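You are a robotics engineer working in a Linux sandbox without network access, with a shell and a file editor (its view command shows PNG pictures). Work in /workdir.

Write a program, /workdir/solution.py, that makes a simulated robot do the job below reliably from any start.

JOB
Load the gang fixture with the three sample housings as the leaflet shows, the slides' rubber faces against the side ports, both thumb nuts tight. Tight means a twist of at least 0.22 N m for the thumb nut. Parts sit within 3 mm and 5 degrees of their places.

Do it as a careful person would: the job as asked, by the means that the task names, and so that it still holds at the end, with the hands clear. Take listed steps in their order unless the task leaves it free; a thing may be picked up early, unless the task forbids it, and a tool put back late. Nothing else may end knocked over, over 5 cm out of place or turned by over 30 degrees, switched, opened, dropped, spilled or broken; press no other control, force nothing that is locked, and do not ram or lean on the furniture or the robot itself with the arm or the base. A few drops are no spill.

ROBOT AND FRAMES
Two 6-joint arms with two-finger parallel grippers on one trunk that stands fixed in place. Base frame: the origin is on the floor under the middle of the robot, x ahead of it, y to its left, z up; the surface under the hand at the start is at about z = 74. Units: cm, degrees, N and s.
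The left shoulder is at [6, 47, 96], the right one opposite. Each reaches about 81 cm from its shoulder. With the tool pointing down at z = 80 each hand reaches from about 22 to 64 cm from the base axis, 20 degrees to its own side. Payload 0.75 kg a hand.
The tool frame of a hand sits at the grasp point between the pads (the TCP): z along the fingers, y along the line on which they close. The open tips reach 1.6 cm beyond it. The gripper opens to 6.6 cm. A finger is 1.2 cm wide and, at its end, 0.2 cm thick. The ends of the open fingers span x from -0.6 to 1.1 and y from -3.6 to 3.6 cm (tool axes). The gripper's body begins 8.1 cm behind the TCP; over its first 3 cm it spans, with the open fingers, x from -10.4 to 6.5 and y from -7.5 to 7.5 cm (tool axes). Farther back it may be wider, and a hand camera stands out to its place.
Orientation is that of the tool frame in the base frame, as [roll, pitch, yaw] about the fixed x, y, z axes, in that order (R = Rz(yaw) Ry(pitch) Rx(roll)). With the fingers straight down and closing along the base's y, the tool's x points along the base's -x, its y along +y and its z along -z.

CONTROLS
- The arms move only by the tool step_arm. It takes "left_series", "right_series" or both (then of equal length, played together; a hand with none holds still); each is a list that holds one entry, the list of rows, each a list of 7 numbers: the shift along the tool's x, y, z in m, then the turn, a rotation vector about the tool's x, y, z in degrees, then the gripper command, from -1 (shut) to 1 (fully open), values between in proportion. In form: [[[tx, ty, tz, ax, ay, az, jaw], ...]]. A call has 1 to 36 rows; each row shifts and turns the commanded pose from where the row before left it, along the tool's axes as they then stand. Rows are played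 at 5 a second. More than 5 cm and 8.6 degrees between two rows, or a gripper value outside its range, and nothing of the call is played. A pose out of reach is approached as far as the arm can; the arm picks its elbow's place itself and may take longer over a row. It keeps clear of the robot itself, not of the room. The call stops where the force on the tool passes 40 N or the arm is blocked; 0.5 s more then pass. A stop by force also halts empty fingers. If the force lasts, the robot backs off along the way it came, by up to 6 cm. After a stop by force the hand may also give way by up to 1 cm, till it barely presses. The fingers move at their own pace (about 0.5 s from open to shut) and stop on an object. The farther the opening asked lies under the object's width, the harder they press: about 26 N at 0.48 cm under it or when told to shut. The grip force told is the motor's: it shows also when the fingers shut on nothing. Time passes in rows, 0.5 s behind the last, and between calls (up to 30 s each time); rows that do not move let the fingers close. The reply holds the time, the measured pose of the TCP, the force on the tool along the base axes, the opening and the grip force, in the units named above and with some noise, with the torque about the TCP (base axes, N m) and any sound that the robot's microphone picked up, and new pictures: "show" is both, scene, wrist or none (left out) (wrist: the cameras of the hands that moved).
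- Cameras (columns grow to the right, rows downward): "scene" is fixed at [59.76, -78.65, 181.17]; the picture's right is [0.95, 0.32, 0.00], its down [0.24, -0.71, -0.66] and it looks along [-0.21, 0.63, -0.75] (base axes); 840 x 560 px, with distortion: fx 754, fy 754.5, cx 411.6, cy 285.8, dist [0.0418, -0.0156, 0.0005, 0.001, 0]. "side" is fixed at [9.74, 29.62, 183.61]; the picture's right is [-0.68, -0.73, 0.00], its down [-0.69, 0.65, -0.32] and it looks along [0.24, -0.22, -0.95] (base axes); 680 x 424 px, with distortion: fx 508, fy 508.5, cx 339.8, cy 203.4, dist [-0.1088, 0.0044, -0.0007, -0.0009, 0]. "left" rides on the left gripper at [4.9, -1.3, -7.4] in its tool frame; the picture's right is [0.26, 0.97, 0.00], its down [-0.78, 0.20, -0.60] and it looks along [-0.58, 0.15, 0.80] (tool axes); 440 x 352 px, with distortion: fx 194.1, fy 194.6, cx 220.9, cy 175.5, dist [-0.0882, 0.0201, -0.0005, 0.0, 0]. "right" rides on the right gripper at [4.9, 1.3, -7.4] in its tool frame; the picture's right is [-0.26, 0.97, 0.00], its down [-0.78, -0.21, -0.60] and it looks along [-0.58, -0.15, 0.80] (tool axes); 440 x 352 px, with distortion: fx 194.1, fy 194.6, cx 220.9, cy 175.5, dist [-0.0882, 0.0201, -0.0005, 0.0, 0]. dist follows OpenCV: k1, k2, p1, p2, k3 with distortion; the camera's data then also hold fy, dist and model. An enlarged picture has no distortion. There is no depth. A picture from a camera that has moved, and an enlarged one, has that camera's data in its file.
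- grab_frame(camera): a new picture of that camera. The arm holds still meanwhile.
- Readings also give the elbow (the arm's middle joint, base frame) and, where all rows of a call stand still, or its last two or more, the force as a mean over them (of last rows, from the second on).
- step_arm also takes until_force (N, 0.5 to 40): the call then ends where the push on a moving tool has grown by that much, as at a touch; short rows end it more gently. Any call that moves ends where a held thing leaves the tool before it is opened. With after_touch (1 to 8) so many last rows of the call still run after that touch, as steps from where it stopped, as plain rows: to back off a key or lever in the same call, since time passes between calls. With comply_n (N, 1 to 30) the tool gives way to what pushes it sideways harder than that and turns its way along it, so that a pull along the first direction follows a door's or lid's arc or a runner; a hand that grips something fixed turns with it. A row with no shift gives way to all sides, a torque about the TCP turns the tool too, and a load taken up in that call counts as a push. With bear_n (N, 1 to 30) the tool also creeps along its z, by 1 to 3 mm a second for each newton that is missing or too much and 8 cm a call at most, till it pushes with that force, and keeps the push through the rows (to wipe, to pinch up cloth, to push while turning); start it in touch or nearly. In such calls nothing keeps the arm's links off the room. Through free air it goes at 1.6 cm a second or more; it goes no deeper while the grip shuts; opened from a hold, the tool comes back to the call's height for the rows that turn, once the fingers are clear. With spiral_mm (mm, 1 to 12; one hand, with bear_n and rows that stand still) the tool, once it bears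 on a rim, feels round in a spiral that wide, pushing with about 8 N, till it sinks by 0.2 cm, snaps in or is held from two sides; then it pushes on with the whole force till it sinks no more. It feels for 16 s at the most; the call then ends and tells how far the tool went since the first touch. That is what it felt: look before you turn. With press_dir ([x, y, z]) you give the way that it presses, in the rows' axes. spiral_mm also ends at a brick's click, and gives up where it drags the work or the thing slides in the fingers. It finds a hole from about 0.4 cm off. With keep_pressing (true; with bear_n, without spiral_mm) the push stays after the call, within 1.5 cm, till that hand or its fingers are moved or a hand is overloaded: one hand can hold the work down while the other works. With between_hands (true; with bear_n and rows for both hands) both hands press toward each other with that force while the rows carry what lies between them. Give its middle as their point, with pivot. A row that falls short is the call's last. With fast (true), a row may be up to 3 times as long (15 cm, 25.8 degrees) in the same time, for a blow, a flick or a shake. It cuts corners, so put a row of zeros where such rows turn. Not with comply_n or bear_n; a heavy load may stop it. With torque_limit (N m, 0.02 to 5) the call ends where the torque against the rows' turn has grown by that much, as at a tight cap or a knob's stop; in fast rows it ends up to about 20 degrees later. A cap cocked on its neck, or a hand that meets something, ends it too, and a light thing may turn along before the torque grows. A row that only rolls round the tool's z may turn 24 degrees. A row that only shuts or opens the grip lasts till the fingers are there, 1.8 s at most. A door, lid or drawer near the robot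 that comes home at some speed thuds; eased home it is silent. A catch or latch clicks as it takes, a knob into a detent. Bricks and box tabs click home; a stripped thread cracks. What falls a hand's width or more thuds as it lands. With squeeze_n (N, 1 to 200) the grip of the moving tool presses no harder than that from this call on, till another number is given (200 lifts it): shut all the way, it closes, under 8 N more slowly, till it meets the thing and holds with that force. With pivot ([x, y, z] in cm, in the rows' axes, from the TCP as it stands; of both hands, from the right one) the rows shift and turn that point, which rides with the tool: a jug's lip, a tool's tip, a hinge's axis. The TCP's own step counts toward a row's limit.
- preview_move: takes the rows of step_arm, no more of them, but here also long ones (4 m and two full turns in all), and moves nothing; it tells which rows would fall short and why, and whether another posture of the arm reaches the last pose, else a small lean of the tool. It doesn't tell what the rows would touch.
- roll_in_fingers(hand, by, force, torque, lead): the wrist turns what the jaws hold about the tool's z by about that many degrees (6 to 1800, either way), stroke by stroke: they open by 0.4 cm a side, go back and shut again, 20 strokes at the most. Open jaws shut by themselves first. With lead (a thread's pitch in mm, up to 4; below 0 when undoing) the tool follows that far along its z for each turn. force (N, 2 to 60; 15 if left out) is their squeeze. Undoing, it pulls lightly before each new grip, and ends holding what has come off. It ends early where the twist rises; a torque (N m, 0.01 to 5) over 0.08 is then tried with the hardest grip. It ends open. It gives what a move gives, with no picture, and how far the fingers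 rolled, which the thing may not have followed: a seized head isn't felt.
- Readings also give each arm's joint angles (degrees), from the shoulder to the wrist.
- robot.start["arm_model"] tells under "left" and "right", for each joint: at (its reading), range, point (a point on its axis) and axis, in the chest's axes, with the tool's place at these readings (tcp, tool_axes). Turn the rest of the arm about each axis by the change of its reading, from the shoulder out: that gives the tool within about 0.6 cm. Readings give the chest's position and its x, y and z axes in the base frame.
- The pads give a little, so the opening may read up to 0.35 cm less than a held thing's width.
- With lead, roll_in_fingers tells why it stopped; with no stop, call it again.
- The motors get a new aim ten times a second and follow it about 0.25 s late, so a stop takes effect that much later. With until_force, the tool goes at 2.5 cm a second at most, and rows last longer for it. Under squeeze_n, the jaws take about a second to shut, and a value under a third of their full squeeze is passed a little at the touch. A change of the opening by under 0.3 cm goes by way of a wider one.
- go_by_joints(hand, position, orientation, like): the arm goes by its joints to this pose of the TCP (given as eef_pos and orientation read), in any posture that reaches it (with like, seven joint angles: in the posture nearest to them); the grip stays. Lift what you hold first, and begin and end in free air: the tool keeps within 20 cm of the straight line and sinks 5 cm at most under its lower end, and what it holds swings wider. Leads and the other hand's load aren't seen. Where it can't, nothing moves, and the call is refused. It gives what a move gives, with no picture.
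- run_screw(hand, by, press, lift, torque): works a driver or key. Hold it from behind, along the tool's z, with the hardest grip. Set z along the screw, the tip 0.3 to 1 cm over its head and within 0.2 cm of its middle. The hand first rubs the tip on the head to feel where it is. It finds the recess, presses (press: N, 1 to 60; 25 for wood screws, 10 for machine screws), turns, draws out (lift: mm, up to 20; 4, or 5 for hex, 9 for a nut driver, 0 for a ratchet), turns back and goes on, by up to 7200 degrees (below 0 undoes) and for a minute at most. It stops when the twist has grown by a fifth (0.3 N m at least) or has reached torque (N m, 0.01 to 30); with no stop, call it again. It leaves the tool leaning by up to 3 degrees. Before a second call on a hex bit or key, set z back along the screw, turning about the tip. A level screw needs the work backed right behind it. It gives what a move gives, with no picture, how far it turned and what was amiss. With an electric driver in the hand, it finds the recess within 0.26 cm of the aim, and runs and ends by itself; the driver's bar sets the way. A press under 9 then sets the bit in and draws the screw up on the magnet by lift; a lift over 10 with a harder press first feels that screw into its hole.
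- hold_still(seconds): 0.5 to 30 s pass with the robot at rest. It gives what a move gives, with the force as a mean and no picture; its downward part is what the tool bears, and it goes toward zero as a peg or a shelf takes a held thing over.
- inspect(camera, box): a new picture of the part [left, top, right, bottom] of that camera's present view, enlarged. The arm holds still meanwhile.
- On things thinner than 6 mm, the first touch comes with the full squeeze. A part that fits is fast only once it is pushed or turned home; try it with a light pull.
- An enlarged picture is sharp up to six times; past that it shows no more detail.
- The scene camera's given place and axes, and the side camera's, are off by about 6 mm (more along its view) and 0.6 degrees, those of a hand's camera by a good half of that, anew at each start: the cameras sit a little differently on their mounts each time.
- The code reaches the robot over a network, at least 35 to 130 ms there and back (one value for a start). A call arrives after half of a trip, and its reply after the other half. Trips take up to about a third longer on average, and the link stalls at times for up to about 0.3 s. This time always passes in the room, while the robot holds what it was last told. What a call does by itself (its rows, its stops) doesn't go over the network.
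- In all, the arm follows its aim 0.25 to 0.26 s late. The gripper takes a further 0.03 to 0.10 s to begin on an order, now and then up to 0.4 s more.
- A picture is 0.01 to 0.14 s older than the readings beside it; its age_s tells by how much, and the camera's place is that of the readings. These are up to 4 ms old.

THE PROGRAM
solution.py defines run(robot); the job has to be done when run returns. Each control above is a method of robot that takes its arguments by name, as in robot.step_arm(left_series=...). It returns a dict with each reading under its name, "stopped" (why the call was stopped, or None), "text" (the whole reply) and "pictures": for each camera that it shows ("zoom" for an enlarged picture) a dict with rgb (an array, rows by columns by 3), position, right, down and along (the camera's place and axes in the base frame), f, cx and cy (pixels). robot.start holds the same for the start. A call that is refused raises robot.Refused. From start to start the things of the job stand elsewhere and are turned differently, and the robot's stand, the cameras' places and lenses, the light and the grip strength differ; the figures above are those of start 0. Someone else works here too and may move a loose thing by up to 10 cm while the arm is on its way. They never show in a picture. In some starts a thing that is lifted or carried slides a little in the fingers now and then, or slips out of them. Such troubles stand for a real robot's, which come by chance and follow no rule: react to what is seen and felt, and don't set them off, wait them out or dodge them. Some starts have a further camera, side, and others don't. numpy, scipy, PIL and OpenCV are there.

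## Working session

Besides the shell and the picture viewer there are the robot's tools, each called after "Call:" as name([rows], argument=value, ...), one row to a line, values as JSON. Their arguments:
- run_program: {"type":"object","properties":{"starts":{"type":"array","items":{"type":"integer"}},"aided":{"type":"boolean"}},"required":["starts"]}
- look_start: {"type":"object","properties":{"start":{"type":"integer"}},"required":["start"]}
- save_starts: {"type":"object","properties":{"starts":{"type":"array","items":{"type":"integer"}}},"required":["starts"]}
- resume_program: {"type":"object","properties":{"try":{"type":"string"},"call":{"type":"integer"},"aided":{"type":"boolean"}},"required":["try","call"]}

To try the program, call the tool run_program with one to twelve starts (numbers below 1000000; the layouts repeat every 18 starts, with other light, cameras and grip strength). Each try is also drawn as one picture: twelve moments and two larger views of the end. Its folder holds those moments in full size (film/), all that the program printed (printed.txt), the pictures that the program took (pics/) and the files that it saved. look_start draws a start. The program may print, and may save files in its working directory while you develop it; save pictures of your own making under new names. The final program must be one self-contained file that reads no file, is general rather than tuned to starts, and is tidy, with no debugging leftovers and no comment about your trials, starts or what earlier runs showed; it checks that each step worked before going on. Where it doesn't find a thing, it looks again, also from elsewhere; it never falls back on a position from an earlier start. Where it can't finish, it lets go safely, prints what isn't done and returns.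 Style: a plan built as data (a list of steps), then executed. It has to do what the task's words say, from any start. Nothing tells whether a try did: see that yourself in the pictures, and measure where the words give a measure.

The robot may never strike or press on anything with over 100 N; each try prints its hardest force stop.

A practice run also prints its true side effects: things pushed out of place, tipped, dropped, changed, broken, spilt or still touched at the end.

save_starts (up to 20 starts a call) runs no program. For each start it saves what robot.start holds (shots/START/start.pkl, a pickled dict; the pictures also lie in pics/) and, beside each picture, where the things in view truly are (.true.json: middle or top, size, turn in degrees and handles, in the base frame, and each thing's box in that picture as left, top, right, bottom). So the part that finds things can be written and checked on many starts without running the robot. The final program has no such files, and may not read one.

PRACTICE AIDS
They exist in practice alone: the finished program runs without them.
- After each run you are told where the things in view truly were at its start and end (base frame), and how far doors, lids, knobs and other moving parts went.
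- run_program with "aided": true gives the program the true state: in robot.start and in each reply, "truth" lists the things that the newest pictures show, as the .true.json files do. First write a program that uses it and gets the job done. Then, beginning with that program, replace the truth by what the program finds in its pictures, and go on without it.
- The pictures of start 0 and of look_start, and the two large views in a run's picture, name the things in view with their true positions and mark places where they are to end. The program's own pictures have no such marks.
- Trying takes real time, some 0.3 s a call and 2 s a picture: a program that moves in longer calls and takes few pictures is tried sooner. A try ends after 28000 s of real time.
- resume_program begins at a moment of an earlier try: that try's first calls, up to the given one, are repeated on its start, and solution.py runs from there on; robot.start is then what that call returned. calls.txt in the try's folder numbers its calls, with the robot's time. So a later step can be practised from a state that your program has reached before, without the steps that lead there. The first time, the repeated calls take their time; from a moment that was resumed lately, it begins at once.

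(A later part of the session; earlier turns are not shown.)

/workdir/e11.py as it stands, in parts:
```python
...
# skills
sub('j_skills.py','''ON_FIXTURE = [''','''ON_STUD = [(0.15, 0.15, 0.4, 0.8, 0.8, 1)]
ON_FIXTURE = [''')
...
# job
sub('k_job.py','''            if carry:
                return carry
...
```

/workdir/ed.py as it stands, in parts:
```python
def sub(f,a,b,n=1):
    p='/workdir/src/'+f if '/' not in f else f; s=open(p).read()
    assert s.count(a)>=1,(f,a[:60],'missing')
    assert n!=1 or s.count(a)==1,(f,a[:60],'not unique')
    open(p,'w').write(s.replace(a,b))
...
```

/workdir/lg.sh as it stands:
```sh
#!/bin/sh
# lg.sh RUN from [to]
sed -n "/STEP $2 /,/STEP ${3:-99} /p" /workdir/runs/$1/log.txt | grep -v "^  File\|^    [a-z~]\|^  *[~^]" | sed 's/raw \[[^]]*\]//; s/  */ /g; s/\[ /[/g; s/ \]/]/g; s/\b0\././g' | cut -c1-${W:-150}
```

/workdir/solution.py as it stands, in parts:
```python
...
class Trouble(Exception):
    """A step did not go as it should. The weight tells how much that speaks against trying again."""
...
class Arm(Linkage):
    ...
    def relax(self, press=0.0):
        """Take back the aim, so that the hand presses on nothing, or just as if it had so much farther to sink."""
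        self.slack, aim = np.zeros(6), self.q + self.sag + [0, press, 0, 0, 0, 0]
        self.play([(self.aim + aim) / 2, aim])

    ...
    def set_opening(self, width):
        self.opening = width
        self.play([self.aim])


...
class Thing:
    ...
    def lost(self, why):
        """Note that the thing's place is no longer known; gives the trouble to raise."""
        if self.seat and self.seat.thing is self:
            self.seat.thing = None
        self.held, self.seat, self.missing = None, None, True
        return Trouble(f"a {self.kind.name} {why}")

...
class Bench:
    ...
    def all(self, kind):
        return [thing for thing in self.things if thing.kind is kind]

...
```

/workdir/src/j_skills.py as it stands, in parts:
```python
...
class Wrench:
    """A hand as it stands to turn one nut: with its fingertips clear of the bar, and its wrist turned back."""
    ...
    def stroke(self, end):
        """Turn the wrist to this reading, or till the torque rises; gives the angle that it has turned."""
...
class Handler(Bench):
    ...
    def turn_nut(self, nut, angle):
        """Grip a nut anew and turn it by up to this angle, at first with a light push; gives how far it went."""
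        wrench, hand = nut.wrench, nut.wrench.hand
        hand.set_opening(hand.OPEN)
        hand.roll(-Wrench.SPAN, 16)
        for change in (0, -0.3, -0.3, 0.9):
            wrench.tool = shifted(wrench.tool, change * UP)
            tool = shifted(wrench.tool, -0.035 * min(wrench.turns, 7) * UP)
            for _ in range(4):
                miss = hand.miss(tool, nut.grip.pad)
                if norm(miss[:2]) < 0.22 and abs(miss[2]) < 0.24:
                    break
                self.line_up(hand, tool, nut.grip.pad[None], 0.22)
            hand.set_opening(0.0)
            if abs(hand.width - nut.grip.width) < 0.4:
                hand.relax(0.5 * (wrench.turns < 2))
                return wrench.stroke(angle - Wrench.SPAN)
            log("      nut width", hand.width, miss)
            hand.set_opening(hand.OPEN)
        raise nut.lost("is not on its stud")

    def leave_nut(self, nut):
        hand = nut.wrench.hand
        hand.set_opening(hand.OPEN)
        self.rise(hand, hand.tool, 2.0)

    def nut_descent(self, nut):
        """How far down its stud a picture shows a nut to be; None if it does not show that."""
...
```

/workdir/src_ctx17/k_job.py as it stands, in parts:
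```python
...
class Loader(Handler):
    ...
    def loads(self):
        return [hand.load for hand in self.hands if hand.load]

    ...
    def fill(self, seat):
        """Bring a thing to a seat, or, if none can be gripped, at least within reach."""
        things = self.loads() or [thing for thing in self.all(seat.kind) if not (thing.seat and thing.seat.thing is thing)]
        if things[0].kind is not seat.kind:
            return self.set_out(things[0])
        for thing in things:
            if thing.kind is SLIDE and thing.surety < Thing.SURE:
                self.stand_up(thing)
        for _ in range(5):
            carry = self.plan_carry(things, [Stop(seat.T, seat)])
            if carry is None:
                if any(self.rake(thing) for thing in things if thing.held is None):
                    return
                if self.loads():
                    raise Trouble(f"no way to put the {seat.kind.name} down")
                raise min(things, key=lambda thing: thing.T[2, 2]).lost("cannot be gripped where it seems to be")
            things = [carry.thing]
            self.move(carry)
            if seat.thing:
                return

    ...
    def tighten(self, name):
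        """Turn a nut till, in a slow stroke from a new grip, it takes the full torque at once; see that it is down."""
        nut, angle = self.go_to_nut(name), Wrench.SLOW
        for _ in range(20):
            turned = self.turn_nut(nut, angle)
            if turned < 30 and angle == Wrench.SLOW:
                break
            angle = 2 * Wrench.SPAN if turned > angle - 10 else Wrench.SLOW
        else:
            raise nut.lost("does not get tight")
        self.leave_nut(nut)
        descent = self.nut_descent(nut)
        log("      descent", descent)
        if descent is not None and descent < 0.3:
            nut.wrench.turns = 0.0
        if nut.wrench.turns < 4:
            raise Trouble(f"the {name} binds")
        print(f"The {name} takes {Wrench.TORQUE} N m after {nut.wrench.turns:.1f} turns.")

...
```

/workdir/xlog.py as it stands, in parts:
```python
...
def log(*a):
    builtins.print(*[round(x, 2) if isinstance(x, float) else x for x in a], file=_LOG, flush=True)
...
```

```bash
cd /workdir && W=200 ./lg.sh 050_start109 6 | sed -n '/carry right housing/,/cannot be gripped/p' | head -20; echo; W=200 ./lg.sh 050_start118 24 25 | head -30; echo; W=200 ./lg.sh 050_start123 19 21 | grep -v "look\|insert\|trim" | head -40
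```

```text
 carry right housing [-1.5 . 2.2] to right housing [-1.5 -9. 2.2] sweep None tilt 36 yaw 90 w 3.08 cost 5.45 t 679.3
 look 85 housing 0 [-.08 -.06 .04 .12 -.08 -.57] .59 250 .62
 look 85 housing 1 [-.07 -.05 .04 .25 -.13 -.58] .61 257 .37
 short 1.87 10.5
 short 1.87 11.0
 short 1.86 12.5
 TRUTH housing centre [-1.4 .1 7.4] believed [-1.56 -.06 7.42] foot 2.2 yaw 180.0 tilt 0
 TRUTH housing centre [10.3 24.6 5.2] believed [-1.56 -.06 7.42] foot .0 yaw -16.0 tilt 0
 TRUTH housing centre [. 45.8 5.2] believed [-1.56 -.06 7.42] foot .0 yaw 174.0 tilt 0
!! load: the right hand has met something t 773.7
!! load: a housing cannot be gripped where it seems to be t 778.6

STEP 24 tighten right nut t 1361.4 cpu 157.35 MB 488
 short .46 -1.2
 short .65 -2.3
 short .45 3.1
 line up [-.11 -.19 -.45]
 short 1.09 -1.7
 short .34 2.7
 line up [-.02 .01 -.15]
 stroke 109.6 5.32 [-1.17 -15.62 16.2] .19 [2.9, 2.2, .3] 3.19 None
 line up [.12 .01 .37]
 line up [-.14 -.08 .19]
 stroke 301.5 6.16 [-.75 -13.67 15.83] -.11 [.0, 1.0, -.9] 1.79 STOP
!! tighten: the right arm was stopped: stopped in row 9 (right hand): the force on the tool passed its limit at 61 N (the readings are from after the stop); the commanded pose is now the measured one 
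 line up [.07 .13 .17]
 stroke 23.5 6.22 [-1.12 -15.64 15.88] -.14 [-9.5, -9.6, -3.9] 3.22 STOP
 look 112 fixture 0 [-.02 -.08 .09 -.03 -.05 .18] .78 292 1.72
 look 112 nut 0 [-.06 .09 -.45 -.01 -. -.01] .66 71 1.77
 descent .85
!! The right nut takes .3 N m after 6.2 turns. t 1461.0
STEP 25 tighten left nut t 1461.0 cpu 158.22 MB 488

STEP 19 load right nut t 784.6 cpu 85.27 MB 296
 carry left nut [-19.12 23.94 .] to None [-16. -11.5 .] sweep None tilt 10 yaw 90 w 3.28 cost 9.61 t 784.6
 ends .1 .76 .52
 line up [.13 -.15 -.08]
 width 3.25 3.28 [.11 -.05 -.03]
 short .2 2.2
 line up [-.11 .06 .03]
 set down [.1 -.18 .15]
 TRUTH nut centre [-16.1 -11.2 .9] believed [-16.17 -11.13 .78] foot .0 yaw 18.0 tilt 0
 carry right nut [-16.17 -11.13 -.12] to right nut [-1.03 -15.5 14.48] sweep None tilt 0 yaw 90 w 3.28 cost 2.53 t 738.4
 line up [.05 -.1 -.02]
 width 3.29 3.28 [.02 -.18 -.]
 short .17 -2.0
 line up [-.15 -.16 -.13]
 short .27 -1.0
 line up [. -.01 -.14]
 stroke 99.1 .28 [-1.02 -15.67 16.43] .13 [-10.3, -10.5, .1] 3.29 None
 thread .6 [.1 .18 .09] .1
 TRUTH nut centre [-1. -15.5 15.4] believed [-1.03 -15.5 15.38] foot 14.5 yaw 101.0 tilt 0
STEP 20 run_down right nut t 862.1 cpu 89.11 MB 296
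 short .23 .4
 short .66 -1.1
 short .65 -3.2
 line up [-.08 -.12 -.65]
 line up [-.13 -.07 -.17]
 stroke 329.5 1.19 [-.88 -15.34 16.19] .12 [1.6, .6, -.4] 3.23 None
 short .35 .8
 line up [-.03 -.04 -.08]
 stroke 329.7 2.11 [-.93 -15.44 16.07] .08 [-2.5, -4.2, .9] 3.19 None
!! run_down: the right arm was stopped: stopped in row 16 (right hand): the force on the tool passed its limit at 40 N (the readings are from after the stop); the commanded pose is now the measured on
 short .26 -1.0
 line up [.01 -.06 .1]
 stroke 329.1 3.02 [-.98 -15.57 16.13] .09 [6.9, 8.3, .1] 3.19 None
 stroke 329.4 3.94 [-1.08 -15.73 16.27] .13 [-2.3, -3.2, -2.6] 3.19 None
 short .31 -.8
 line up [.04 .12 -.03]
 stroke 329.1 4.85 [-.95 -15.48 15.77] .13 [10.5, 9.9, 3.3] 3.18 None
STEP 21 load left nut t 982.4 cpu 89.83 MB 296
```

```bash
cd /workdir && W=260 ./lg.sh 050_start123 23 25 | grep -v "look\|short" | head -30; echo; W=200 ./lg.sh 050_start121 24 25 | grep -v "look\|short" | head; echo; for s in 121 139 113 131 116 117 118 114 119 123 124; do echo -n "$s: "; W=200 ./lg.sh 050_start$s 19 | grep "stroke.*STOP" | awk '{printf "%s/%s ",$2,$(NF-1)}'; echo; done
```

```text
STEP 23 tighten left nut t 1118.4 cpu 91.97 MB 296
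 line up [.08 .08 .14]
 stroke 110.8 5.34 [-.92 15.54 15.95] .07 [3.0, -1.1, -4.8] 3.21 None
 stroke 329.6 6.25 [-1.03 15.63 15.94] .11 [-.9, -.3, .4] 3.24 None
 stroke 323.5 7.15 [-1.04 15.62 15.99] -.23 [.9, -.3, .3] 3.3 STOP
 line up [-.1 .07 -.06]
 stroke 18.1 7.2 [-.89 15.53 16.08] -.26 [1.0, .1, 1.6] 3.23 STOP
 stroke 15.1 7.24 [-1.05 15.77 16.16] -.21 [1.1, .7, .5] 3.24 STOP
 descent .88
!! The left nut takes .3 N m after 7.2 turns. t 1206.0
STEP 24 tighten right nut t 1206.0 cpu 92.41 MB 296
 astray [47.61 57.8 19.13 -2. 101.43 -164.8] [47.81 53.41 25.96 -1.78 97.45 -165.] [-.01 -1.26 -.24 .05 -.21 -.26] t: 1224.6
left_eef_pos: [41.69, 37.49, 104.0]
left_orientation: [179.8, -1.2, 179.6]
left_contact_force: [.9, -.5, .4]
left_ft_torque: [.03, .05, .1]
left_width: 6.6
left_grip_force: .1
left_joint angles: [14.9, 2.8, .0, 90.5, .1, 88.0, 14.4]
left_elbow: [13.09, 45.28, 125.61]
right_eef_pos: [45.85, -4.35, 93.74]
right_orientation: [178.6, -2.1, 32.0]
right_contact_force: [-6.8, -6.5, -1.2]
right_ft_torque: [-.04, -.06, .06]
right_width: 6.58
right_grip_force: .3
right_joint angles: [47.6, 57.9, .0, 19.1, -2.0, 101.3, -164.8]
right_elbow: [25.42, -25.8, 106.82]
right joints allow
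!! tighten: the right arm has not got to where it was sent t 1224.6

STEP 24 tighten right nut t 1359.2 cpu 115.95 MB 479
 line up [.02 -.05 .1]
 stroke 109.6 5.33 [-1.07 -15.56 15.96] .22 [10.2, 10.1, 2.9] 3.19 None
 line up [.06 .1 .06]
!! tighten: the right arm was stopped: stopped in row 35 (right hand): the held thing left the tool; the commanded pose is now the measured one t 1418.5
 line up [.06 .07 -.09]
 stroke 50.3 6.33 [-1.09 -15.59 16.15] -.34 [-9.8, -9.5, .0] 3.2 STOP
 line up [.01 .13 .13]
 stroke 25.1 6.4 [-1.07 -15.61 15.97] -.29 [-9.4, -8.4, -5.0] 3.19 STOP
 descent .84

121: 175.8/3.21 25.7/3.11 50.3/3.2 25.1/3.19 24.4/3.18 3.7/3.25 
139: 203.2/3.21 3.7/3.22 288.3/2.85 8.9/3.18 20.1/3.22 6.7/3.19 
113: 305.0/3.25 167.4/3.21 3.2/3.21 263.7/3.28 25.6/3.19 1.9/3.16 17.7/3.23 
131: 174.0/3.26 6.9/3.15 233.8/3.15 7.1/3.27 7.6/3.18 5.8/3.2 
116: 169.3/3.28 6.5/3.2 177.4/3.27 91.8/3.2 2.9/3.21 6.6/3.19 2.2/3.2 
117: 165.0/3.28 7.0/3.2 251.7/3.22 9.6/3.2 8.9/3.19 9.5/3.2 
118: 176.6/3.21 30.9/3.2 2.3/3.2 301.5/1.79 23.5/3.22 1.8/3.25 22.3/3.23 
114: 163.4/3.2 21.8/3.23 257.5/3.19 40.7/3.07 18.0/3.19 21.1/3.2 14.4/3.24 
119: 139.6/3.2 15.7/3.23 223.1/3.24 15.3/3.22 13.1/3.21 23.7/3.18 
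123: 323.5/3.3 18.1/3.23 15.1/3.24 308.2/2.78 37.9/3.22 9.9/3.19 16.7/3.19 3.8/3.19 
124: 175.7/3.26 15.1/3.19 219.9/3.25 3.3/3.19 15.0/3.17 4.6/3.19 
```

```bash
cd /workdir && python3 - <<'E'
from ed import *
sub('k_job.py',"""        things = self.loads() or [thing for thing in self.all(seat.kind) if not (thing.seat and thing.seat.thing is thing)]
""","""        placed = [other.thing for other in self.due]
        things = self.loads() or [thing for thing in self.all(seat.kind) if thing not in placed]
""")
sub('k_job.py',"""            angle = 2 * Wrench.SPAN if turned > angle - 10 else Wrench.SLOW
""","""            angle = Wrench.SLOW * (2 if turned > angle - 10 else 1)
""")
sub('j_skills.py',"""            if abs(hand.width - nut.grip.width) < 0.4:
                hand.relax(0.5 * (wrench.turns < 2))
                return wrench.stroke(angle - Wrench.SPAN)
            log("      nut width", hand.width, miss)
            hand.set_opening(hand.OPEN)
        raise nut.lost("is not on its stud")
""","""            if abs(hand.width - nut.grip.width) < 0.4:
                break
            log("      nut width", hand.width, miss)
            hand.set_opening(hand.OPEN)
        else:
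            raise nut.lost("is not on its stud")
        hand.relax(0.5 * (wrench.turns < 2))
        turned = wrench.stroke(angle - Wrench.SPAN)
        hand.relax()
        if hand.width < nut.grip.width - 0.6:
            raise Trouble(f"the fingers have slipped off the {nut.seat.name}")
        return turned
""")
E
grep -n "stroke" runs/050_start1{21,39,13,31,16,17}/log.txt | grep -v STOP | awk '{print $(NF-1)}' | sort -n | head -5; W=200 ./lg.sh 050_start113 20 21 | grep -v "look" | head -20; ./build.sh xlog.py x11.py && python3 -c "import ast;ast.parse(open('solution.py').read())"
```

```text
3.16
3.16
3.16
3.16
3.17
STEP 20 run_down right nut t 1542.7 cpu 290.15 MB 493
 line up [.1 -.06 .06]
 stroke 329.3 1.3 [-.97 -15.49 16.09] .07 [-7.8, -8.4, .2] 3.21 None
 line up [.03 -.05 .28]
 line up [.03 .11 .74]
 line up [.12 -.03 .62]
 line up [.08 .04 .75]
 line up [.07 .04 .27]
 line up [.06 .08 .61]
 short .29 .4
 line up [.06 -. -.01]
 stroke 329.6 2.22 [-.96 -15.45 15.81] .11 [4.5, 3.6, 3.3] 3.17 None
 line up [.15 .15 .64]
 line up [.14 -. .71]
 line up [.13 .06 .71]
 line up [.04 .04 .69]
 line up [.02 .07 .21]
 stroke 329.2 3.13 [-.96 -15.48 15.73] .12 [2.5, 1.9, .1] 3.19 None
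 line up [.14 . .53]
 line up [.14 .08 .67]
```

Call:
run_program(starts=[109,127,111,115,122,137,108,110,112,120,125,133], aided=true)

```text
start 109: the program ran to its end; ended at 1767 s after 1044 calls; force stops 0; side effects: none; picture: runs/051_start109/film.png
truly, at the start (base frame, cm): sample housing middle [67.3, 25.6, 79.2], turned -16.0 degrees; blanking slide middle [50.9, -24.2, 79.9], turned -95.0 degrees; sealing sleeve middle [52.3, -43.2, 74.9], turned 135.0 degrees; test nipple middle [36.7, -5.9, 75.8], turned -167.0 degrees; sample housing middle [60.9, 36.8, 79.2], turned -13.0 degrees; blanking slide middle [55.7, -24.6, 79.9], turned -95.0 degrees; sealing sleeve middle [68.7, -41.8, 74.9], turned 145.0 degrees; test nipple middle [44.9, -36.7, 75.8], turned 54.0 degrees; sample housing middle [57.0, 46.8, 79.2], turned 174.0 degrees; blanking slide middle [60.5, -25.0, 79.9], turned -95.0 degrees; sealing sleeve middle [37.2, -20.3, 74.9], turned -130.0 degrees; test nipple middle [60.8, -19.0, 75.1], turned 9.0 degrees; clamp bar middle [42.0, 0.4, 74.6], turned -88.0 degrees; thumb nut middle [41.3, 28.0, 74.9], turned -116.0 degrees; thumb nut middle [46.1, 35.9, 74.9], turned -27.0 degrees; slide holder middle [55.7, -24.6, 75.5], turned -95.0 degrees
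truly, at the end (base frame, cm): sample housing middle [55.5, 9.9, 81.4], turned -180.0 degrees; blanking slide middle [63.6, 10.0, 81.5], turned -90.0 degrees; sealing sleeve middle [56.1, 9.9, 84.2], turned -150.0 degrees; test nipple middle [56.1, 9.9, 85.8], turned -122.0 degrees; sample housing middle [55.6, -7.9, 81.4], turned -180.0 degrees; blanking slide middle [63.6, -8.0, 81.5], turned -90.0 degrees; sealing sleeve middle [55.9, 1.0, 84.3], turned 144.0 degrees; test nipple middle [55.9, 1.0, 85.8], turned -21.0 degrees; sample housing middle [55.4, 1.0, 81.4], turned 180.0 degrees; blanking slide middle [63.6, 1.0, 81.5], turned -90.0 degrees; sealing sleeve middle [56.1, -7.9, 84.3], turned 125.0 degrees; test nipple middle [56.1, -7.8, 85.8], turned -4.0 degrees; clamp bar middle [55.9, 1.1, 87.2], turned -90.0 degrees; thumb nut middle [56.0, 16.5, 88.6], turned 20.0 degrees; thumb nut middle [56.0, -14.5, 88.7], turned -99.0 degrees; brown mailer left inner wall middle [47.8, -63.8, 74.1], turned to 0.0 degrees (shut 90.0, open 0.0)
truly, parts that move: brown mailer left inner wall turns from 90 (shut) to 0 (open) degrees: 0 at the start, 0 to 0 on the way, 0 at the end
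DONE

start 127: the program ran to its end; ended at 1713 s after 1049 calls; force stops 0; side effects: none; picture: runs/051_start127/film.png
truly, at the start (base frame, cm): sample housing middle [67.3, 25.6, 79.2], turned -16.0 degrees; blanking slide middle [50.9, -24.2, 79.9], turned -95.0 degrees; sealing sleeve middle [52.3, -43.2, 74.9], turned 135.0 degrees; test nipple middle [36.7, -5.9, 75.8], turned -167.0 degrees; sample housing middle [60.9, 36.8, 79.2], turned -13.0 degrees; blanking slide middle [55.7, -24.6, 79.9], turned -95.0 degrees; sealing sleeve middle [68.7, -41.8, 74.9], turned 145.0 degrees; test nipple middle [44.9, -36.7, 75.8], turned 54.0 degrees; sample housing middle [57.0, 46.8, 79.2], turned 174.0 degrees; blanking slide middle [60.5, -25.0, 79.9], turned -95.0 degrees; sealing sleeve middle [37.2, -20.3, 74.9], turned -130.0 degrees; test nipple middle [60.8, -19.0, 75.1], turned 9.0 degrees; clamp bar middle [42.0, 0.4, 74.6], turned -88.0 degrees; thumb nut middle [41.3, 28.0, 74.9], turned -116.0 degrees; thumb nut middle [46.1, 35.9, 74.9], turned -27.0 degrees; slide holder middle [55.7, -24.6, 75.5], turned -95.0 degrees
truly, at the end (base frame, cm): sample housing middle [55.5, 9.9, 81.4], turned -180.0 degrees; blanking slide middle [63.6, 1.0, 81.5], turned -90.0 degrees; sealing sleeve middle [55.9, 9.9, 84.2], turned -151.0 degrees; test nipple middle [55.9, 9.9, 85.8], turned -118.0 degrees; sample housing middle [55.6, -7.9, 81.4], turned 180.0 degrees; blanking slide middle [63.6, 10.0, 81.5], turned -90.0 degrees; sealing sleeve middle [56.1, 1.1, 84.3], turned 145.0 degrees; test nipple middle [56.1, 1.1, 85.8], turned -20.0 degrees; sample housing middle [55.5, 1.1, 81.4], turned 180.0 degrees; blanking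 slide middle [63.6, -8.0, 81.5], turned -90.0 degrees; sealing sleeve middle [56.1, -7.8, 84.3], turned 122.0 degrees; test nipple middle [56.1, -7.8, 85.8], turned 120.0 degrees; clamp bar middle [55.9, 1.1, 87.1], turned -90.0 degrees; thumb nut middle [56.0, 16.5, 88.6], turned 0.0 degrees; thumb nut middle [56.0, -14.5, 88.7], turned -146.0 degrees; brown mailer left inner wall middle [47.8, -63.8, 74.1], turned to 0.0 degrees (shut 90.0, open 0.0)
truly, parts that move: brown mailer left inner wall turns from 90 (shut) to 0 (open) degrees: 0 at the start, 0 to 0 on the way, 0 at the end
DONE

start 111: the program ran to its end; ended at 1499 s after 904 calls; force stops 0; side effects: none; picture: runs/051_start111/film.png
truly, at the start (base frame, cm): sample housing middle [61.3, 22.7, 79.2], turned 154.0 degrees; blanking slide middle [43.0, -24.3, 79.9], turned -81.0 degrees; sealing sleeve middle [36.0, -8.1, 74.9], turned 8.0 degrees; test nipple middle [65.1, -22.9, 75.8], turned -76.0 degrees; sample housing middle [55.5, 35.1, 79.2], turned 180.0 degrees; blanking slide middle [47.7, -23.6, 79.9], turned -81.0 degrees; sealing sleeve middle [37.2, 6.1, 74.9], turned 137.0 degrees; test nipple middle [52.0, -42.9, 75.8], turned 164.0 degrees; sample housing middle [63.5, 44.2, 79.2], turned -175.0 degrees; blanking slide middle [52.5, -22.9, 79.9], turned -81.0 degrees; sealing sleeve middle [36.3, -29.2, 74.9], turned 163.0 degrees; test nipple middle [67.4, -38.0, 75.8], turned 66.0 degrees; clamp bar middle [43.0, 1.0, 74.6], turned -90.0 degrees; thumb nut middle [37.9, 23.2, 74.9], turned 5.0 degrees; thumb nut middle [42.6, 41.1, 74.9], turned -105.0 degrees; slide holder middle [47.8, -23.6, 75.5], turned -81.0 degrees
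truly, at the end (base frame, cm): sample housing middle [55.5, 1.1, 81.4], turned 179.0 degrees; blanking slide middle [63.6, -8.0, 81.5], turned -90.0 degrees; sealing sleeve middle [56.1, 1.1, 84.3], turned 67.0 degrees; test nipple middle [56.1, 1.1, 85.8], turned -77.0 degrees; sample housing middle [55.5, -8.0, 81.4], turned -180.0 degrees; blanking slide middle [63.6, 10.0, 81.5], turned -90.0 degrees; sealing sleeve middle [56.1, 10.1, 84.2], turned -176.0 degrees; test nipple middle [56.1, 10.1, 85.8], turned -151.0 degrees; sample housing middle [55.5, 10.0, 81.4], turned -180.0 degrees; blanking slide middle [63.6, 1.0, 81.5], turned -90.0 degrees; sealing sleeve middle [56.0, -7.9, 84.3], turned -46.0 degrees; test nipple middle [55.9, -7.9, 85.8], turned 81.0 degrees; clamp bar middle [55.9, 0.9, 87.2], turned 90.0 degrees; thumb nut middle [56.0, -14.5, 88.7], turned 25.0 degrees; thumb nut middle [56.0, 16.5, 88.6], turned 38.0 degrees; brown mailer left inner wall middle [47.8, -63.8, 74.1], turned to 0.0 degrees (shut 90.0, open 0.0)
truly, parts that move: brown mailer left inner wall turns from 90 (shut) to 0 (open) degrees: 0 at the start, 0 to 0 on the way, 0 at the end
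DONE

start 115: the program ran to its end; ended at 1649 s after 1019 calls; force stops 1, the hardest at 40 N; side effects: none; picture: runs/051_start115/film.png
truly, at the start (base frame, cm): sample housing middle [71.2, 22.2, 79.2], turned 169.0 degrees; blanking slide middle [51.9, -22.0, 79.9], turned -92.0 degrees; sealing sleeve middle [38.9, -41.0, 74.9], turned -138.0 degrees; test nipple middle [45.6, -22.4, 75.8], turned -75.0 degrees; sample housing middle [62.5, 31.0, 79.2], turned 175.0 degrees; blanking slide middle [56.7, -22.1, 79.9], turned -92.0 degrees; sealing sleeve middle [46.1, -17.8, 74.9], turned -7.0 degrees; test nipple middle [37.3, -30.4, 75.8], turned -106.0 degrees; sample housing middle [60.7, 41.8, 79.2], turned 160.0 degrees; blanking slide middle [61.5, -22.2, 79.9], turned -92.0 degrees; sealing sleeve middle [45.5, -35.3, 74.9], turned 156.0 degrees; test nipple middle [37.8, -16.8, 75.8], turned -74.0 degrees; clamp bar middle [41.3, 4.8, 74.6], turned 97.0 degrees; thumb nut middle [40.8, 26.8, 74.9], turned -54.0 degrees; thumb nut middle [40.5, 41.9, 74.9], turned 175.0 degrees; slide holder middle [56.7, -22.1, 75.5], turned -92.0 degrees
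truly, at the end (base frame, cm): sample housing middle [55.5, 1.1, 81.4], turned -180.0 degrees; blanking slide middle [63.6, 1.0, 81.5], turned -90.0 degrees; sealing sleeve middle [56.1, 1.1, 84.3], turned 45.0 degrees; test nipple middle [56.1, -8.0, 85.8], turned -30.0 degrees; sample housing middle [55.6, -7.9, 81.4], turned -180.0 degrees; blanking slide middle [63.6, 10.0, 81.5], turned -90.0 degrees; sealing sleeve middle [56.1, 9.9, 84.2], turned 21.0 degrees; test nipple middle [56.0, 1.1, 85.8], turned 104.0 degrees; sample housing middle [55.6, 9.9, 81.4], turned 180.0 degrees; blanking slide middle [63.6, -8.0, 81.5], turned -90.0 degrees; sealing sleeve middle [56.1, -8.0, 84.3], turned -129.0 degrees; test nipple middle [56.0, 9.9, 85.8], turned -12.0 degrees; clamp bar middle [55.9, 1.0, 87.1], turned 90.0 degrees; thumb nut middle [56.0, -14.5, 88.7], turned -31.0 degrees; thumb nut middle [56.0, 16.5, 88.6], turned -11.0 degrees; brown mailer left inner wall middle [47.8, -63.8, 74.1], turned to 0.0 degrees (shut 90.0, open 0.0)
truly, parts that move: brown mailer left inner wall turns from 90 (shut) to 0 (open) degrees: 0 at the start, 0 to 0 on the way, 0 at the end
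DONE

start 122: the program ran to its end; ended at 1757 s after 1030 calls; force stops 0; side effects: none; picture: runs/051_start122/film.png
truly, at the start (base frame, cm): sample housing middle [55.5, 25.1, 79.2], turned -174.0 degrees; blanking slide middle [48.4, -24.8, 79.9], turned -85.0 degrees; sealing sleeve middle [59.4, -38.6, 74.9], turned 27.0 degrees; test nipple middle [40.2, -23.5, 75.8], turned -105.0 degrees; sample housing middle [62.7, 34.0, 79.2], turned 177.0 degrees; blanking slide middle [53.2, -24.3, 79.9], turned -85.0 degrees; sealing sleeve middle [35.1, -20.3, 74.9], turned -112.0 degrees; test nipple middle [63.6, -23.6, 75.8], turned 149.0 degrees; sample housing middle [57.3, 43.1, 79.2], turned 177.0 degrees; blanking slide middle [58.0, -23.9, 79.9], turned -85.0 degrees; sealing sleeve middle [37.1, -1.3, 74.9], turned 79.0 degrees; test nipple middle [46.4, -34.6, 75.8], turned -37.0 degrees; clamp bar middle [42.8, -1.2, 74.6], turned -90.0 degrees; thumb nut middle [36.6, 27.2, 74.9], turned 55.0 degrees; thumb nut middle [44.5, 39.0, 74.9], turned -1.0 degrees; slide holder middle [53.3, -24.3, 75.5], turned -85.0 degrees
truly, at the end (base frame, cm): sample housing middle [55.5, 1.0, 81.4], turned 180.0 degrees; blanking slide middle [63.6, -7.9, 81.5], turned -90.0 degrees; sealing sleeve middle [55.9, 1.0, 84.3], turned -15.0 degrees; test nipple middle [55.9, 1.1, 85.8], turned 165.0 degrees; sample housing middle [55.6, -7.9, 81.4], turned -180.0 degrees; blanking slide middle [63.6, 1.0, 81.5], turned -89.0 degrees; sealing sleeve middle [56.1, -7.8, 84.3], turned 15.0 degrees; test nipple middle [56.1, -7.8, 85.8], turned 148.0 degrees; sample housing middle [55.4, 9.9, 81.4], turned -180.0 degrees; blanking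 slide middle [63.6, 10.1, 81.5], turned -90.0 degrees; sealing sleeve middle [55.9, 9.9, 84.2], turned 122.0 degrees; test nipple middle [55.8, 9.9, 85.8], turned 54.0 degrees; clamp bar middle [55.9, 1.0, 87.2], turned -90.0 degrees; thumb nut middle [56.0, 16.5, 88.6], turned -125.0 degrees; thumb nut middle [56.0, -14.5, 88.7], turned -117.0 degrees; brown mailer left inner wall middle [47.8, -63.8, 74.1], turned to 0.0 degrees (shut 90.0, open 0.0)
truly, parts that move: brown mailer left inner wall turns from 90 (shut) to 0 (open) degrees: 0 at the start, 0 to 0 on the way, 0 at the end
DONE

start 137: the program ran to its end; ended at 1640 s after 952 calls; force stops 0; side effects: none; picture: runs/051_start137/film.png
truly, at the start (base frame, cm): sample housing middle [56.1, 24.1, 79.2], turned -157.0 degrees; blanking slide middle [54.3, -23.9, 79.9], turned -97.0 degrees; sealing sleeve middle [47.6, -42.1, 74.9], turned -86.0 degrees; test nipple middle [57.8, -43.1, 75.8], turned 166.0 degrees; sample housing middle [59.0, 34.3, 79.2], turned 177.0 degrees; blanking slide middle [59.0, -24.5, 79.9], turned -97.0 degrees; sealing sleeve middle [43.8, -27.3, 74.9], turned -106.0 degrees; test nipple middle [36.8, -22.4, 75.8], turned -64.0 degrees; sample housing middle [61.4, 46.4, 79.2], turned 180.0 degrees; blanking slide middle [63.8, -25.0, 79.9], turned -97.0 degrees; sealing sleeve middle [71.5, -18.1, 74.9], turned 127.0 degrees; test nipple middle [72.3, -23.0, 75.8], turned 105.0 degrees; clamp bar middle [39.1, 6.3, 74.6], turned -94.0 degrees; thumb nut middle [47.9, 36.4, 74.9], turned 175.0 degrees; thumb nut middle [39.7, 33.7, 74.9], turned -128.0 degrees; slide holder middle [59.1, -24.5, 75.5], turned -97.0 degrees
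truly, at the end (base frame, cm): sample housing middle [55.6, 9.9, 81.4], turned -180.0 degrees; blanking slide middle [63.6, 10.0, 81.5], turned -90.0 degrees; sealing sleeve middle [56.1, 9.9, 84.2], turned -145.0 degrees; test nipple middle [56.0, 9.9, 85.8], turned 136.0 degrees; sample housing middle [55.5, -8.0, 81.4], turned -180.0 degrees; blanking slide middle [63.6, -8.0, 81.5], turned -90.0 degrees; sealing sleeve middle [56.1, 1.1, 84.3], turned 145.0 degrees; test nipple middle [56.1, 1.1, 85.8], turned -154.0 degrees; sample housing middle [55.6, 1.1, 81.4], turned -180.0 degrees; blanking slide middle [63.6, 1.0, 81.5], turned -90.0 degrees; sealing sleeve middle [56.0, -8.0, 84.3], turned 167.0 degrees; test nipple middle [56.1, -8.1, 85.8], turned -146.0 degrees; clamp bar middle [55.9, 1.0, 87.2], turned -90.0 degrees; thumb nut middle [56.0, -14.5, 88.7], turned 117.0 degrees; thumb nut middle [56.0, 16.5, 88.6], turned -13.0 degrees; brown mailer left inner wall middle [47.8, -63.8, 74.1], turned to 0.0 degrees (shut 90.0, open 0.0)
truly, parts that move: brown mailer left inner wall turns from 90 (shut) to 0 (open) degrees: 0 at the start, 0 to 0 on the way, 0 at the end
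DONE

start 108: the program ran to its end; ended at 1539 s after 917 calls; force stops 0; side effects: none; picture: runs/051_start108/film.png
truly, at the start (base frame, cm): sample housing middle [49.6, 31.9, 79.2], turned 170.0 degrees; blanking slide middle [35.0, -14.3, 79.9], turned -89.0 degrees; sealing sleeve middle [27.8, -2.7, 74.9], turned -15.0 degrees; test nipple middle [34.6, -29.0, 75.8], turned -110.0 degrees; sample housing middle [48.3, 44.1, 79.2], turned -173.0 degrees; blanking slide middle [39.8, -14.2, 79.9], turned -89.0 degrees; sealing sleeve middle [28.8, -10.3, 74.9], turned -6.0 degrees; test nipple middle [64.6, -12.3, 75.8], turned 161.0 degrees; sample housing middle [45.9, 54.2, 79.2], turned 1.0 degrees; blanking slide middle [44.6, -14.2, 79.9], turned -89.0 degrees; sealing sleeve middle [52.1, -15.1, 74.9], turned 171.0 degrees; test nipple middle [35.5, -21.6, 75.8], turned 15.0 degrees; clamp bar middle [33.5, 10.1, 74.6], turned -92.0 degrees; thumb nut middle [33.9, 34.8, 74.9], turned -1.0 degrees; thumb nut middle [33.9, 45.8, 74.9], turned 168.0 degrees; slide holder middle [39.9, -14.2, 75.5], turned -89.0 degrees
truly, at the end (base frame, cm): sample housing middle [45.6, 19.9, 81.4], turned 180.0 degrees; blanking slide middle [53.6, 11.0, 81.5], turned -90.0 degrees; sealing sleeve middle [46.0, 19.8, 84.2], turned 45.0 degrees; test nipple middle [46.0, 2.1, 85.8], turned -170.0 degrees; sample housing middle [45.5, 2.1, 81.4], turned 180.0 degrees; blanking slide middle [53.6, 20.0, 81.5], turned -90.0 degrees; sealing sleeve middle [46.1, 11.1, 84.3], turned 57.0 degrees; test nipple middle [46.1, 11.1, 85.8], turned -171.0 degrees; sample housing middle [45.6, 11.1, 81.4], turned 180.0 degrees; blanking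 slide middle [53.6, 2.0, 81.5], turned -90.0 degrees; sealing sleeve middle [46.0, 2.1, 84.3], turned 172.0 degrees; test nipple middle [46.0, 19.9, 85.8], turned 72.0 degrees; clamp bar middle [45.9, 11.0, 87.1], turned -90.0 degrees; thumb nut middle [46.0, -4.5, 88.7], turned 39.0 degrees; thumb nut middle [46.0, 26.5, 88.6], turned -125.0 degrees; brown mailer left wall top middle [37.8, -57.3, 74.1], turned to 0.0 degrees (shut 90.0, open 0.0)
truly, parts that move: brown mailer left wall top turns from 90 (shut) to 0 (open) degrees: 0 at the start, 0 to 0 on the way, 0 at the end; brown mailer left inner wall turns from 90 (shut) to 0 (open) degrees: 0 at the start, 0 to 0 on the way, 0 at the end
DONE

start 110: the program ran to its end; ended at 1388 s after 757 calls; force stops 0; side effects: none; picture: runs/051_start110/film.png
truly, at the start (base frame, cm): sample housing middle [56.6, 33.7, 79.2], turned 176.0 degrees; blanking slide middle [39.1, -15.3, 79.9], turned -89.0 degrees; sealing sleeve middle [63.8, -14.6, 74.9], turned 129.0 degrees; test nipple middle [67.4, -25.5, 75.8], turned -118.0 degrees; sample housing middle [55.8, 41.4, 79.2], turned 177.0 degrees; blanking slide middle [43.9, -15.2, 79.9], turned -89.0 degrees; sealing sleeve middle [27.1, -14.6, 74.9], turned 22.0 degrees; test nipple middle [64.6, -3.2, 75.8], turned 43.0 degrees; sample housing middle [42.3, 54.6, 79.2], turned 174.0 degrees; blanking slide middle [48.7, -15.1, 79.9], turned -89.0 degrees; sealing sleeve middle [32.6, -22.6, 74.9], turned 138.0 degrees; test nipple middle [38.2, -30.9, 75.8], turned -173.0 degrees; clamp bar middle [33.0, 0.9, 74.6], turned -91.0 degrees; thumb nut middle [34.3, 31.1, 74.9], turned -37.0 degrees; thumb nut middle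 [33.6, 39.3, 74.9], turned 30.0 degrees; slide holder middle [44.0, -15.2, 75.5], turned -89.0 degrees
truly, at the end (base frame, cm): sample housing middle [45.6, 2.1, 81.4], turned 180.0 degrees; blanking slide middle [53.6, 11.0, 81.5], turned -90.0 degrees; sealing sleeve middle [46.1, 11.1, 84.3], turned 144.0 degrees; sample housing middle [45.6, 11.1, 81.4], turned 180.0 degrees; blanking slide middle [53.6, 2.0, 81.5], turned -90.0 degrees; sealing sleeve middle [46.1, 19.9, 84.2], turned 111.0 degrees; test nipple middle [46.0, 19.9, 85.8], turned -154.0 degrees; sample housing middle [45.6, 19.9, 81.4], turned -180.0 degrees; blanking slide middle [53.6, 20.0, 81.5], turned -90.0 degrees; sealing sleeve middle [46.1, 2.1, 84.3], turned -72.0 degrees; test nipple middle [46.1, 2.1, 85.8], turned -54.0 degrees; clamp bar middle [45.9, 11.0, 87.1], turned -90.0 degrees; thumb nut middle [46.0, -4.5, 88.7], turned 20.0 degrees; thumb nut middle [46.0, 26.5, 88.6], turned 103.0 degrees; brown mailer left wall top middle [37.8, -57.3, 74.1], turned to 0.0 degrees (shut 90.0, open 0.0); brown mailer left inner wall middle [37.8, -53.8, 74.1], turned to 0.0 degrees (shut 90.0, open 0.0)
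truly, parts that move: brown mailer left wall top turns from 90 (shut) to 0 (open) degrees: 0 at the start, 0 to 0 on the way, 0 at the end; brown mailer left inner wall turns from 90 (shut) to 0 (open) degrees: 0 at the start, 0 to 0 on the way, 0 at the end
DONE

start 112: the program ran to its end; ended at 1463 s after 850 calls; force stops 0; side effects: none; picture: runs/051_start112/film.png
truly, at the start (base frame, cm): sample housing middle [50.1, 30.3, 79.2], turned 172.0 degrees; blanking slide middle [38.9, -18.4, 79.9], turned -83.0 degrees; sealing sleeve middle [60.7, -30.3, 74.9], turned 43.0 degrees; test nipple middle [50.5, -25.8, 76.6], turned 45.0 degrees; sample housing middle [49.4, 38.8, 79.2], turned 177.0 degrees; blanking slide middle [43.6, -17.8, 79.9], turned -83.0 degrees; sealing sleeve middle [59.1, -14.6, 74.9], turned -105.0 degrees; test nipple middle [35.8, -24.7, 75.8], turned -82.0 degrees; sample housing middle [40.7, 49.2, 79.2], turned -163.0 degrees; blanking slide middle [48.4, -17.2, 79.9], turned -83.0 degrees; sealing sleeve middle [27.7, 2.6, 74.9], turned 7.0 degrees; test nipple middle [34.4, -29.2, 75.8], turned 1.0 degrees; clamp bar middle [32.6, 9.3, 74.6], turned 90.0 degrees; thumb nut middle [29.3, 31.6, 74.9], turned -124.0 degrees; thumb nut middle [28.1, 42.1, 74.9], turned -7.0 degrees; slide holder middle [43.7, -17.8, 75.5], turned -83.0 degrees
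truly, at the end (base frame, cm): sample housing middle [45.6, -3.1, 81.4], turned -180.0 degrees; blanking slide middle [53.6, 6.0, 81.5], turned -90.0 degrees; sealing sleeve middle [46.1, -3.1, 84.3], turned 31.0 degrees; test nipple middle [46.1, -3.0, 85.8], turned 165.0 degrees; sample housing middle [45.5, 6.1, 81.4], turned 180.0 degrees; blanking slide middle [53.6, 15.0, 81.5], turned -90.0 degrees; sealing sleeve middle [46.1, 6.1, 84.3], turned -121.0 degrees; test nipple middle [46.1, 6.1, 85.8], turned 112.0 degrees; sample housing middle [45.5, 15.1, 81.4], turned 180.0 degrees; blanking slide middle [53.6, -3.0, 81.5], turned -90.0 degrees; sealing sleeve middle [46.0, 15.1, 84.2], turned 70.0 degrees; test nipple middle [46.0, 15.1, 85.8], turned -75.0 degrees; clamp bar middle [45.9, 6.0, 87.1], turned 90.0 degrees; thumb nut middle [46.0, -9.5, 88.7], turned 179.0 degrees; thumb nut middle [46.0, 21.5, 88.6], turned 104.0 degrees; brown mailer left inner wall middle [37.8, -58.8, 74.1], turned to 0.0 degrees (shut 90.0, open 0.0)
truly, parts that move: brown mailer left inner wall turns from 90 (shut) to 0 (open) degrees: 0 at the start, 0 to 0 on the way, 0 at the end
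DONE

start 120: the program ran to its end; ended at 1384 s after 837 calls; force stops 0; side effects: none; picture: runs/051_start120/film.png
truly, at the start (base frame, cm): sample housing middle [50.0, 30.0, 79.2], turned -178.0 degrees; blanking slide middle [37.2, -19.8, 79.9], turned -83.0 degrees; sealing sleeve middle [54.2, -17.3, 74.9], turned 50.0 degrees; test nipple middle [28.6, -34.4, 75.8], turned 22.0 degrees; sample housing middle [51.5, 39.2, 79.2], turned 178.0 degrees; blanking slide middle [42.0, -19.2, 79.9], turned -83.0 degrees; sealing sleeve middle [62.8, -21.9, 74.9], turned -89.0 degrees; test nipple middle [27.6, -28.3, 75.8], turned -143.0 degrees; sample housing middle [46.7, 49.3, 79.2], turned -6.0 degrees; blanking slide middle [46.7, -18.6, 79.9], turned -83.0 degrees; sealing sleeve middle [30.2, -13.1, 74.9], turned -151.0 degrees; test nipple middle [33.9, -34.4, 75.8], turned 116.0 degrees; clamp bar middle [24.4, 14.6, 74.6], turned -73.0 degrees; thumb nut middle [37.2, 33.8, 74.9], turned 116.0 degrees; thumb nut middle [27.2, 37.0, 74.9], turned -108.0 degrees; slide holder middle [42.0, -19.2, 75.5], turned -83.0 degrees
truly, at the end (base frame, cm): sample housing middle [40.5, 6.0, 81.4], turned -180.0 degrees; blanking slide middle [48.6, -3.0, 81.5], turned -90.0 degrees; sealing sleeve middle [41.0, 6.0, 84.3], turned 50.0 degrees; test nipple middle [41.0, -2.9, 85.8], turned 37.0 degrees; sample housing middle [40.5, -2.9, 81.4], turned 180.0 degrees; blanking slide middle [48.6, 15.0, 81.5], turned -90.0 degrees; sealing sleeve middle [41.0, -2.9, 84.3], turned -103.0 degrees; test nipple middle [41.0, 15.1, 85.8], turned 67.0 degrees; sample housing middle [40.5, 15.1, 81.4], turned -180.0 degrees; blanking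 slide middle [48.6, 6.0, 81.5], turned -90.0 degrees; sealing sleeve middle [41.0, 15.1, 84.2], turned -60.0 degrees; test nipple middle [41.0, 6.1, 85.8], turned -4.0 degrees; clamp bar middle [40.9, 5.9, 87.1], turned -90.0 degrees; thumb nut middle [41.0, -9.5, 88.7], turned 10.0 degrees; thumb nut middle [41.0, 21.5, 88.6], turned 16.0 degrees; bush pack middle [40.5, -46.0, 75.0], turned -84.0 degrees
DONE

start 125: the program ran to its end; ended at 1510 s after 897 calls; force stops 0; side effects: none; picture: runs/051_start125/film.png
truly, at the start (base frame, cm): sample housing middle [44.2, 31.0, 79.2], turned -175.0 degrees; blanking slide middle [39.7, -19.6, 79.9], turned -82.0 degrees; sealing sleeve middle [35.0, -33.1, 74.9], turned -160.0 degrees; test nipple middle [29.3, -20.8, 75.9], turned -58.0 degrees; sample housing middle [48.3, 38.8, 79.2], turned 177.0 degrees; blanking slide middle [44.5, -18.9, 79.9], turned -82.0 degrees; sealing sleeve middle [60.9, -20.8, 74.9], turned 102.0 degrees; test nipple middle [52.2, -9.4, 75.8], turned 62.0 degrees; sample housing middle [55.1, 49.1, 79.2], turned 155.0 degrees; blanking slide middle [49.2, -18.2, 79.9], turned -82.0 degrees; sealing sleeve middle [61.1, -26.5, 74.9], turned 84.0 degrees; test nipple middle [32.1, -19.9, 75.1], turned 105.0 degrees; clamp bar middle [23.4, 7.4, 74.6], turned -80.0 degrees; thumb nut middle [28.1, 32.4, 74.9], turned 77.0 degrees; thumb nut middle [31.3, 40.5, 74.9], turned 0.0 degrees; slide holder middle [44.5, -18.9, 75.5], turned -82.0 degrees
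truly, at the end (base frame, cm): sample housing middle [40.4, 6.0, 81.4], turned -180.0 degrees; blanking slide middle [48.6, -3.0, 81.5], turned -90.0 degrees; sealing sleeve middle [41.1, 15.0, 84.2], turned 44.0 degrees; test nipple middle [41.0, 15.0, 85.8], turned -178.0 degrees; sample housing middle [40.5, -2.9, 81.4], turned 180.0 degrees; blanking slide middle [48.6, 15.0, 81.5], turned -90.0 degrees; sealing sleeve middle [41.1, -2.9, 84.3], turned 74.0 degrees; test nipple middle [40.9, 6.0, 85.8], turned 30.0 degrees; sample housing middle [40.6, 15.0, 81.4], turned -180.0 degrees; blanking slide middle [48.6, 6.0, 81.5], turned -90.0 degrees; sealing sleeve middle [40.9, 6.0, 84.3], turned 83.0 degrees; test nipple middle [41.1, -2.9, 85.8], turned -73.0 degrees; clamp bar middle [40.9, 5.9, 87.1], turned -90.0 degrees; thumb nut middle [41.0, -9.5, 88.7], turned -131.0 degrees; thumb nut middle [41.0, 21.5, 88.6], turned 105.0 degrees; bush pack middle [40.5, -46.0, 75.0], turned -84.0 degrees
DONE

start 133: the program ran to its end; ended at 1958 s after 1214 calls; force stops 0; side effects: none; picture: runs/051_start133/film.png
truly, at the start (base frame, cm): sample housing middle [71.2, 22.2, 79.2], turned 169.0 degrees; blanking slide middle [51.9, -22.0, 79.9], turned -92.0 degrees; sealing sleeve middle [38.9, -41.0, 74.9], turned -138.0 degrees; test nipple middle [45.6, -22.4, 75.8], turned -75.0 degrees; sample housing middle [62.5, 31.0, 79.2], turned 175.0 degrees; blanking slide middle [56.7, -22.1, 79.9], turned -92.0 degrees; sealing sleeve middle [46.1, -17.8, 74.9], turned -7.0 degrees; test nipple middle [37.3, -30.4, 75.8], turned -106.0 degrees; sample housing middle [60.7, 41.8, 79.2], turned 160.0 degrees; blanking slide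 middle [61.5, -22.2, 79.9], turned -92.0 degrees; sealing sleeve middle [45.5, -35.3, 74.9], turned 156.0 degrees; test nipple middle [37.8, -16.8, 75.8], turned -74.0 degrees; clamp bar middle [41.3, 4.8, 74.6], turned 97.0 degrees; thumb nut middle [40.8, 26.8, 74.9], turned -54.0 degrees; thumb nut middle [40.5, 41.9, 74.9], turned 175.0 degrees; slide holder middle [56.7, -22.1, 75.5], turned -92.0 degrees
truly, at the end (base frame, cm): sample housing middle [55.4, 0.9, 81.4], turned 180.0 degrees; blanking slide middle [63.6, 1.0, 81.5], turned -90.0 degrees; sealing sleeve middle [55.9, 0.8, 84.3], turned 41.0 degrees; test nipple middle [56.1, -7.9, 85.8], turned -29.0 degrees; sample housing middle [55.6, -7.9, 81.4], turned 180.0 degrees; blanking slide middle [63.6, 10.0, 81.5], turned -90.0 degrees; sealing sleeve middle [56.0, 9.9, 84.2], turned 8.0 degrees; test nipple middle [55.9, 0.8, 85.8], turned 103.0 degrees; sample housing middle [55.5, 9.9, 81.4], turned 180.0 degrees; blanking slide middle [63.6, -8.0, 81.5], turned -90.0 degrees; sealing sleeve middle [56.1, -7.9, 84.3], turned -129.0 degrees; test nipple middle [56.0, 9.9, 85.8], turned -14.0 degrees; clamp bar middle [55.9, 0.9, 87.1], turned 90.0 degrees; thumb nut middle [56.0, -14.5, 88.7], turned -46.0 degrees; thumb nut middle [56.0, 16.5, 88.6], turned 72.0 degrees; brown mailer left inner wall middle [47.8, -63.8, 74.1], turned to 0.0 degrees (shut 90.0, open 0.0)
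truly, parts that move: brown mailer left inner wall turns from 90 (shut) to 0 (open) degrees: 0 at the start, 0 to 0 on the way, 0 at the end
DONE
```

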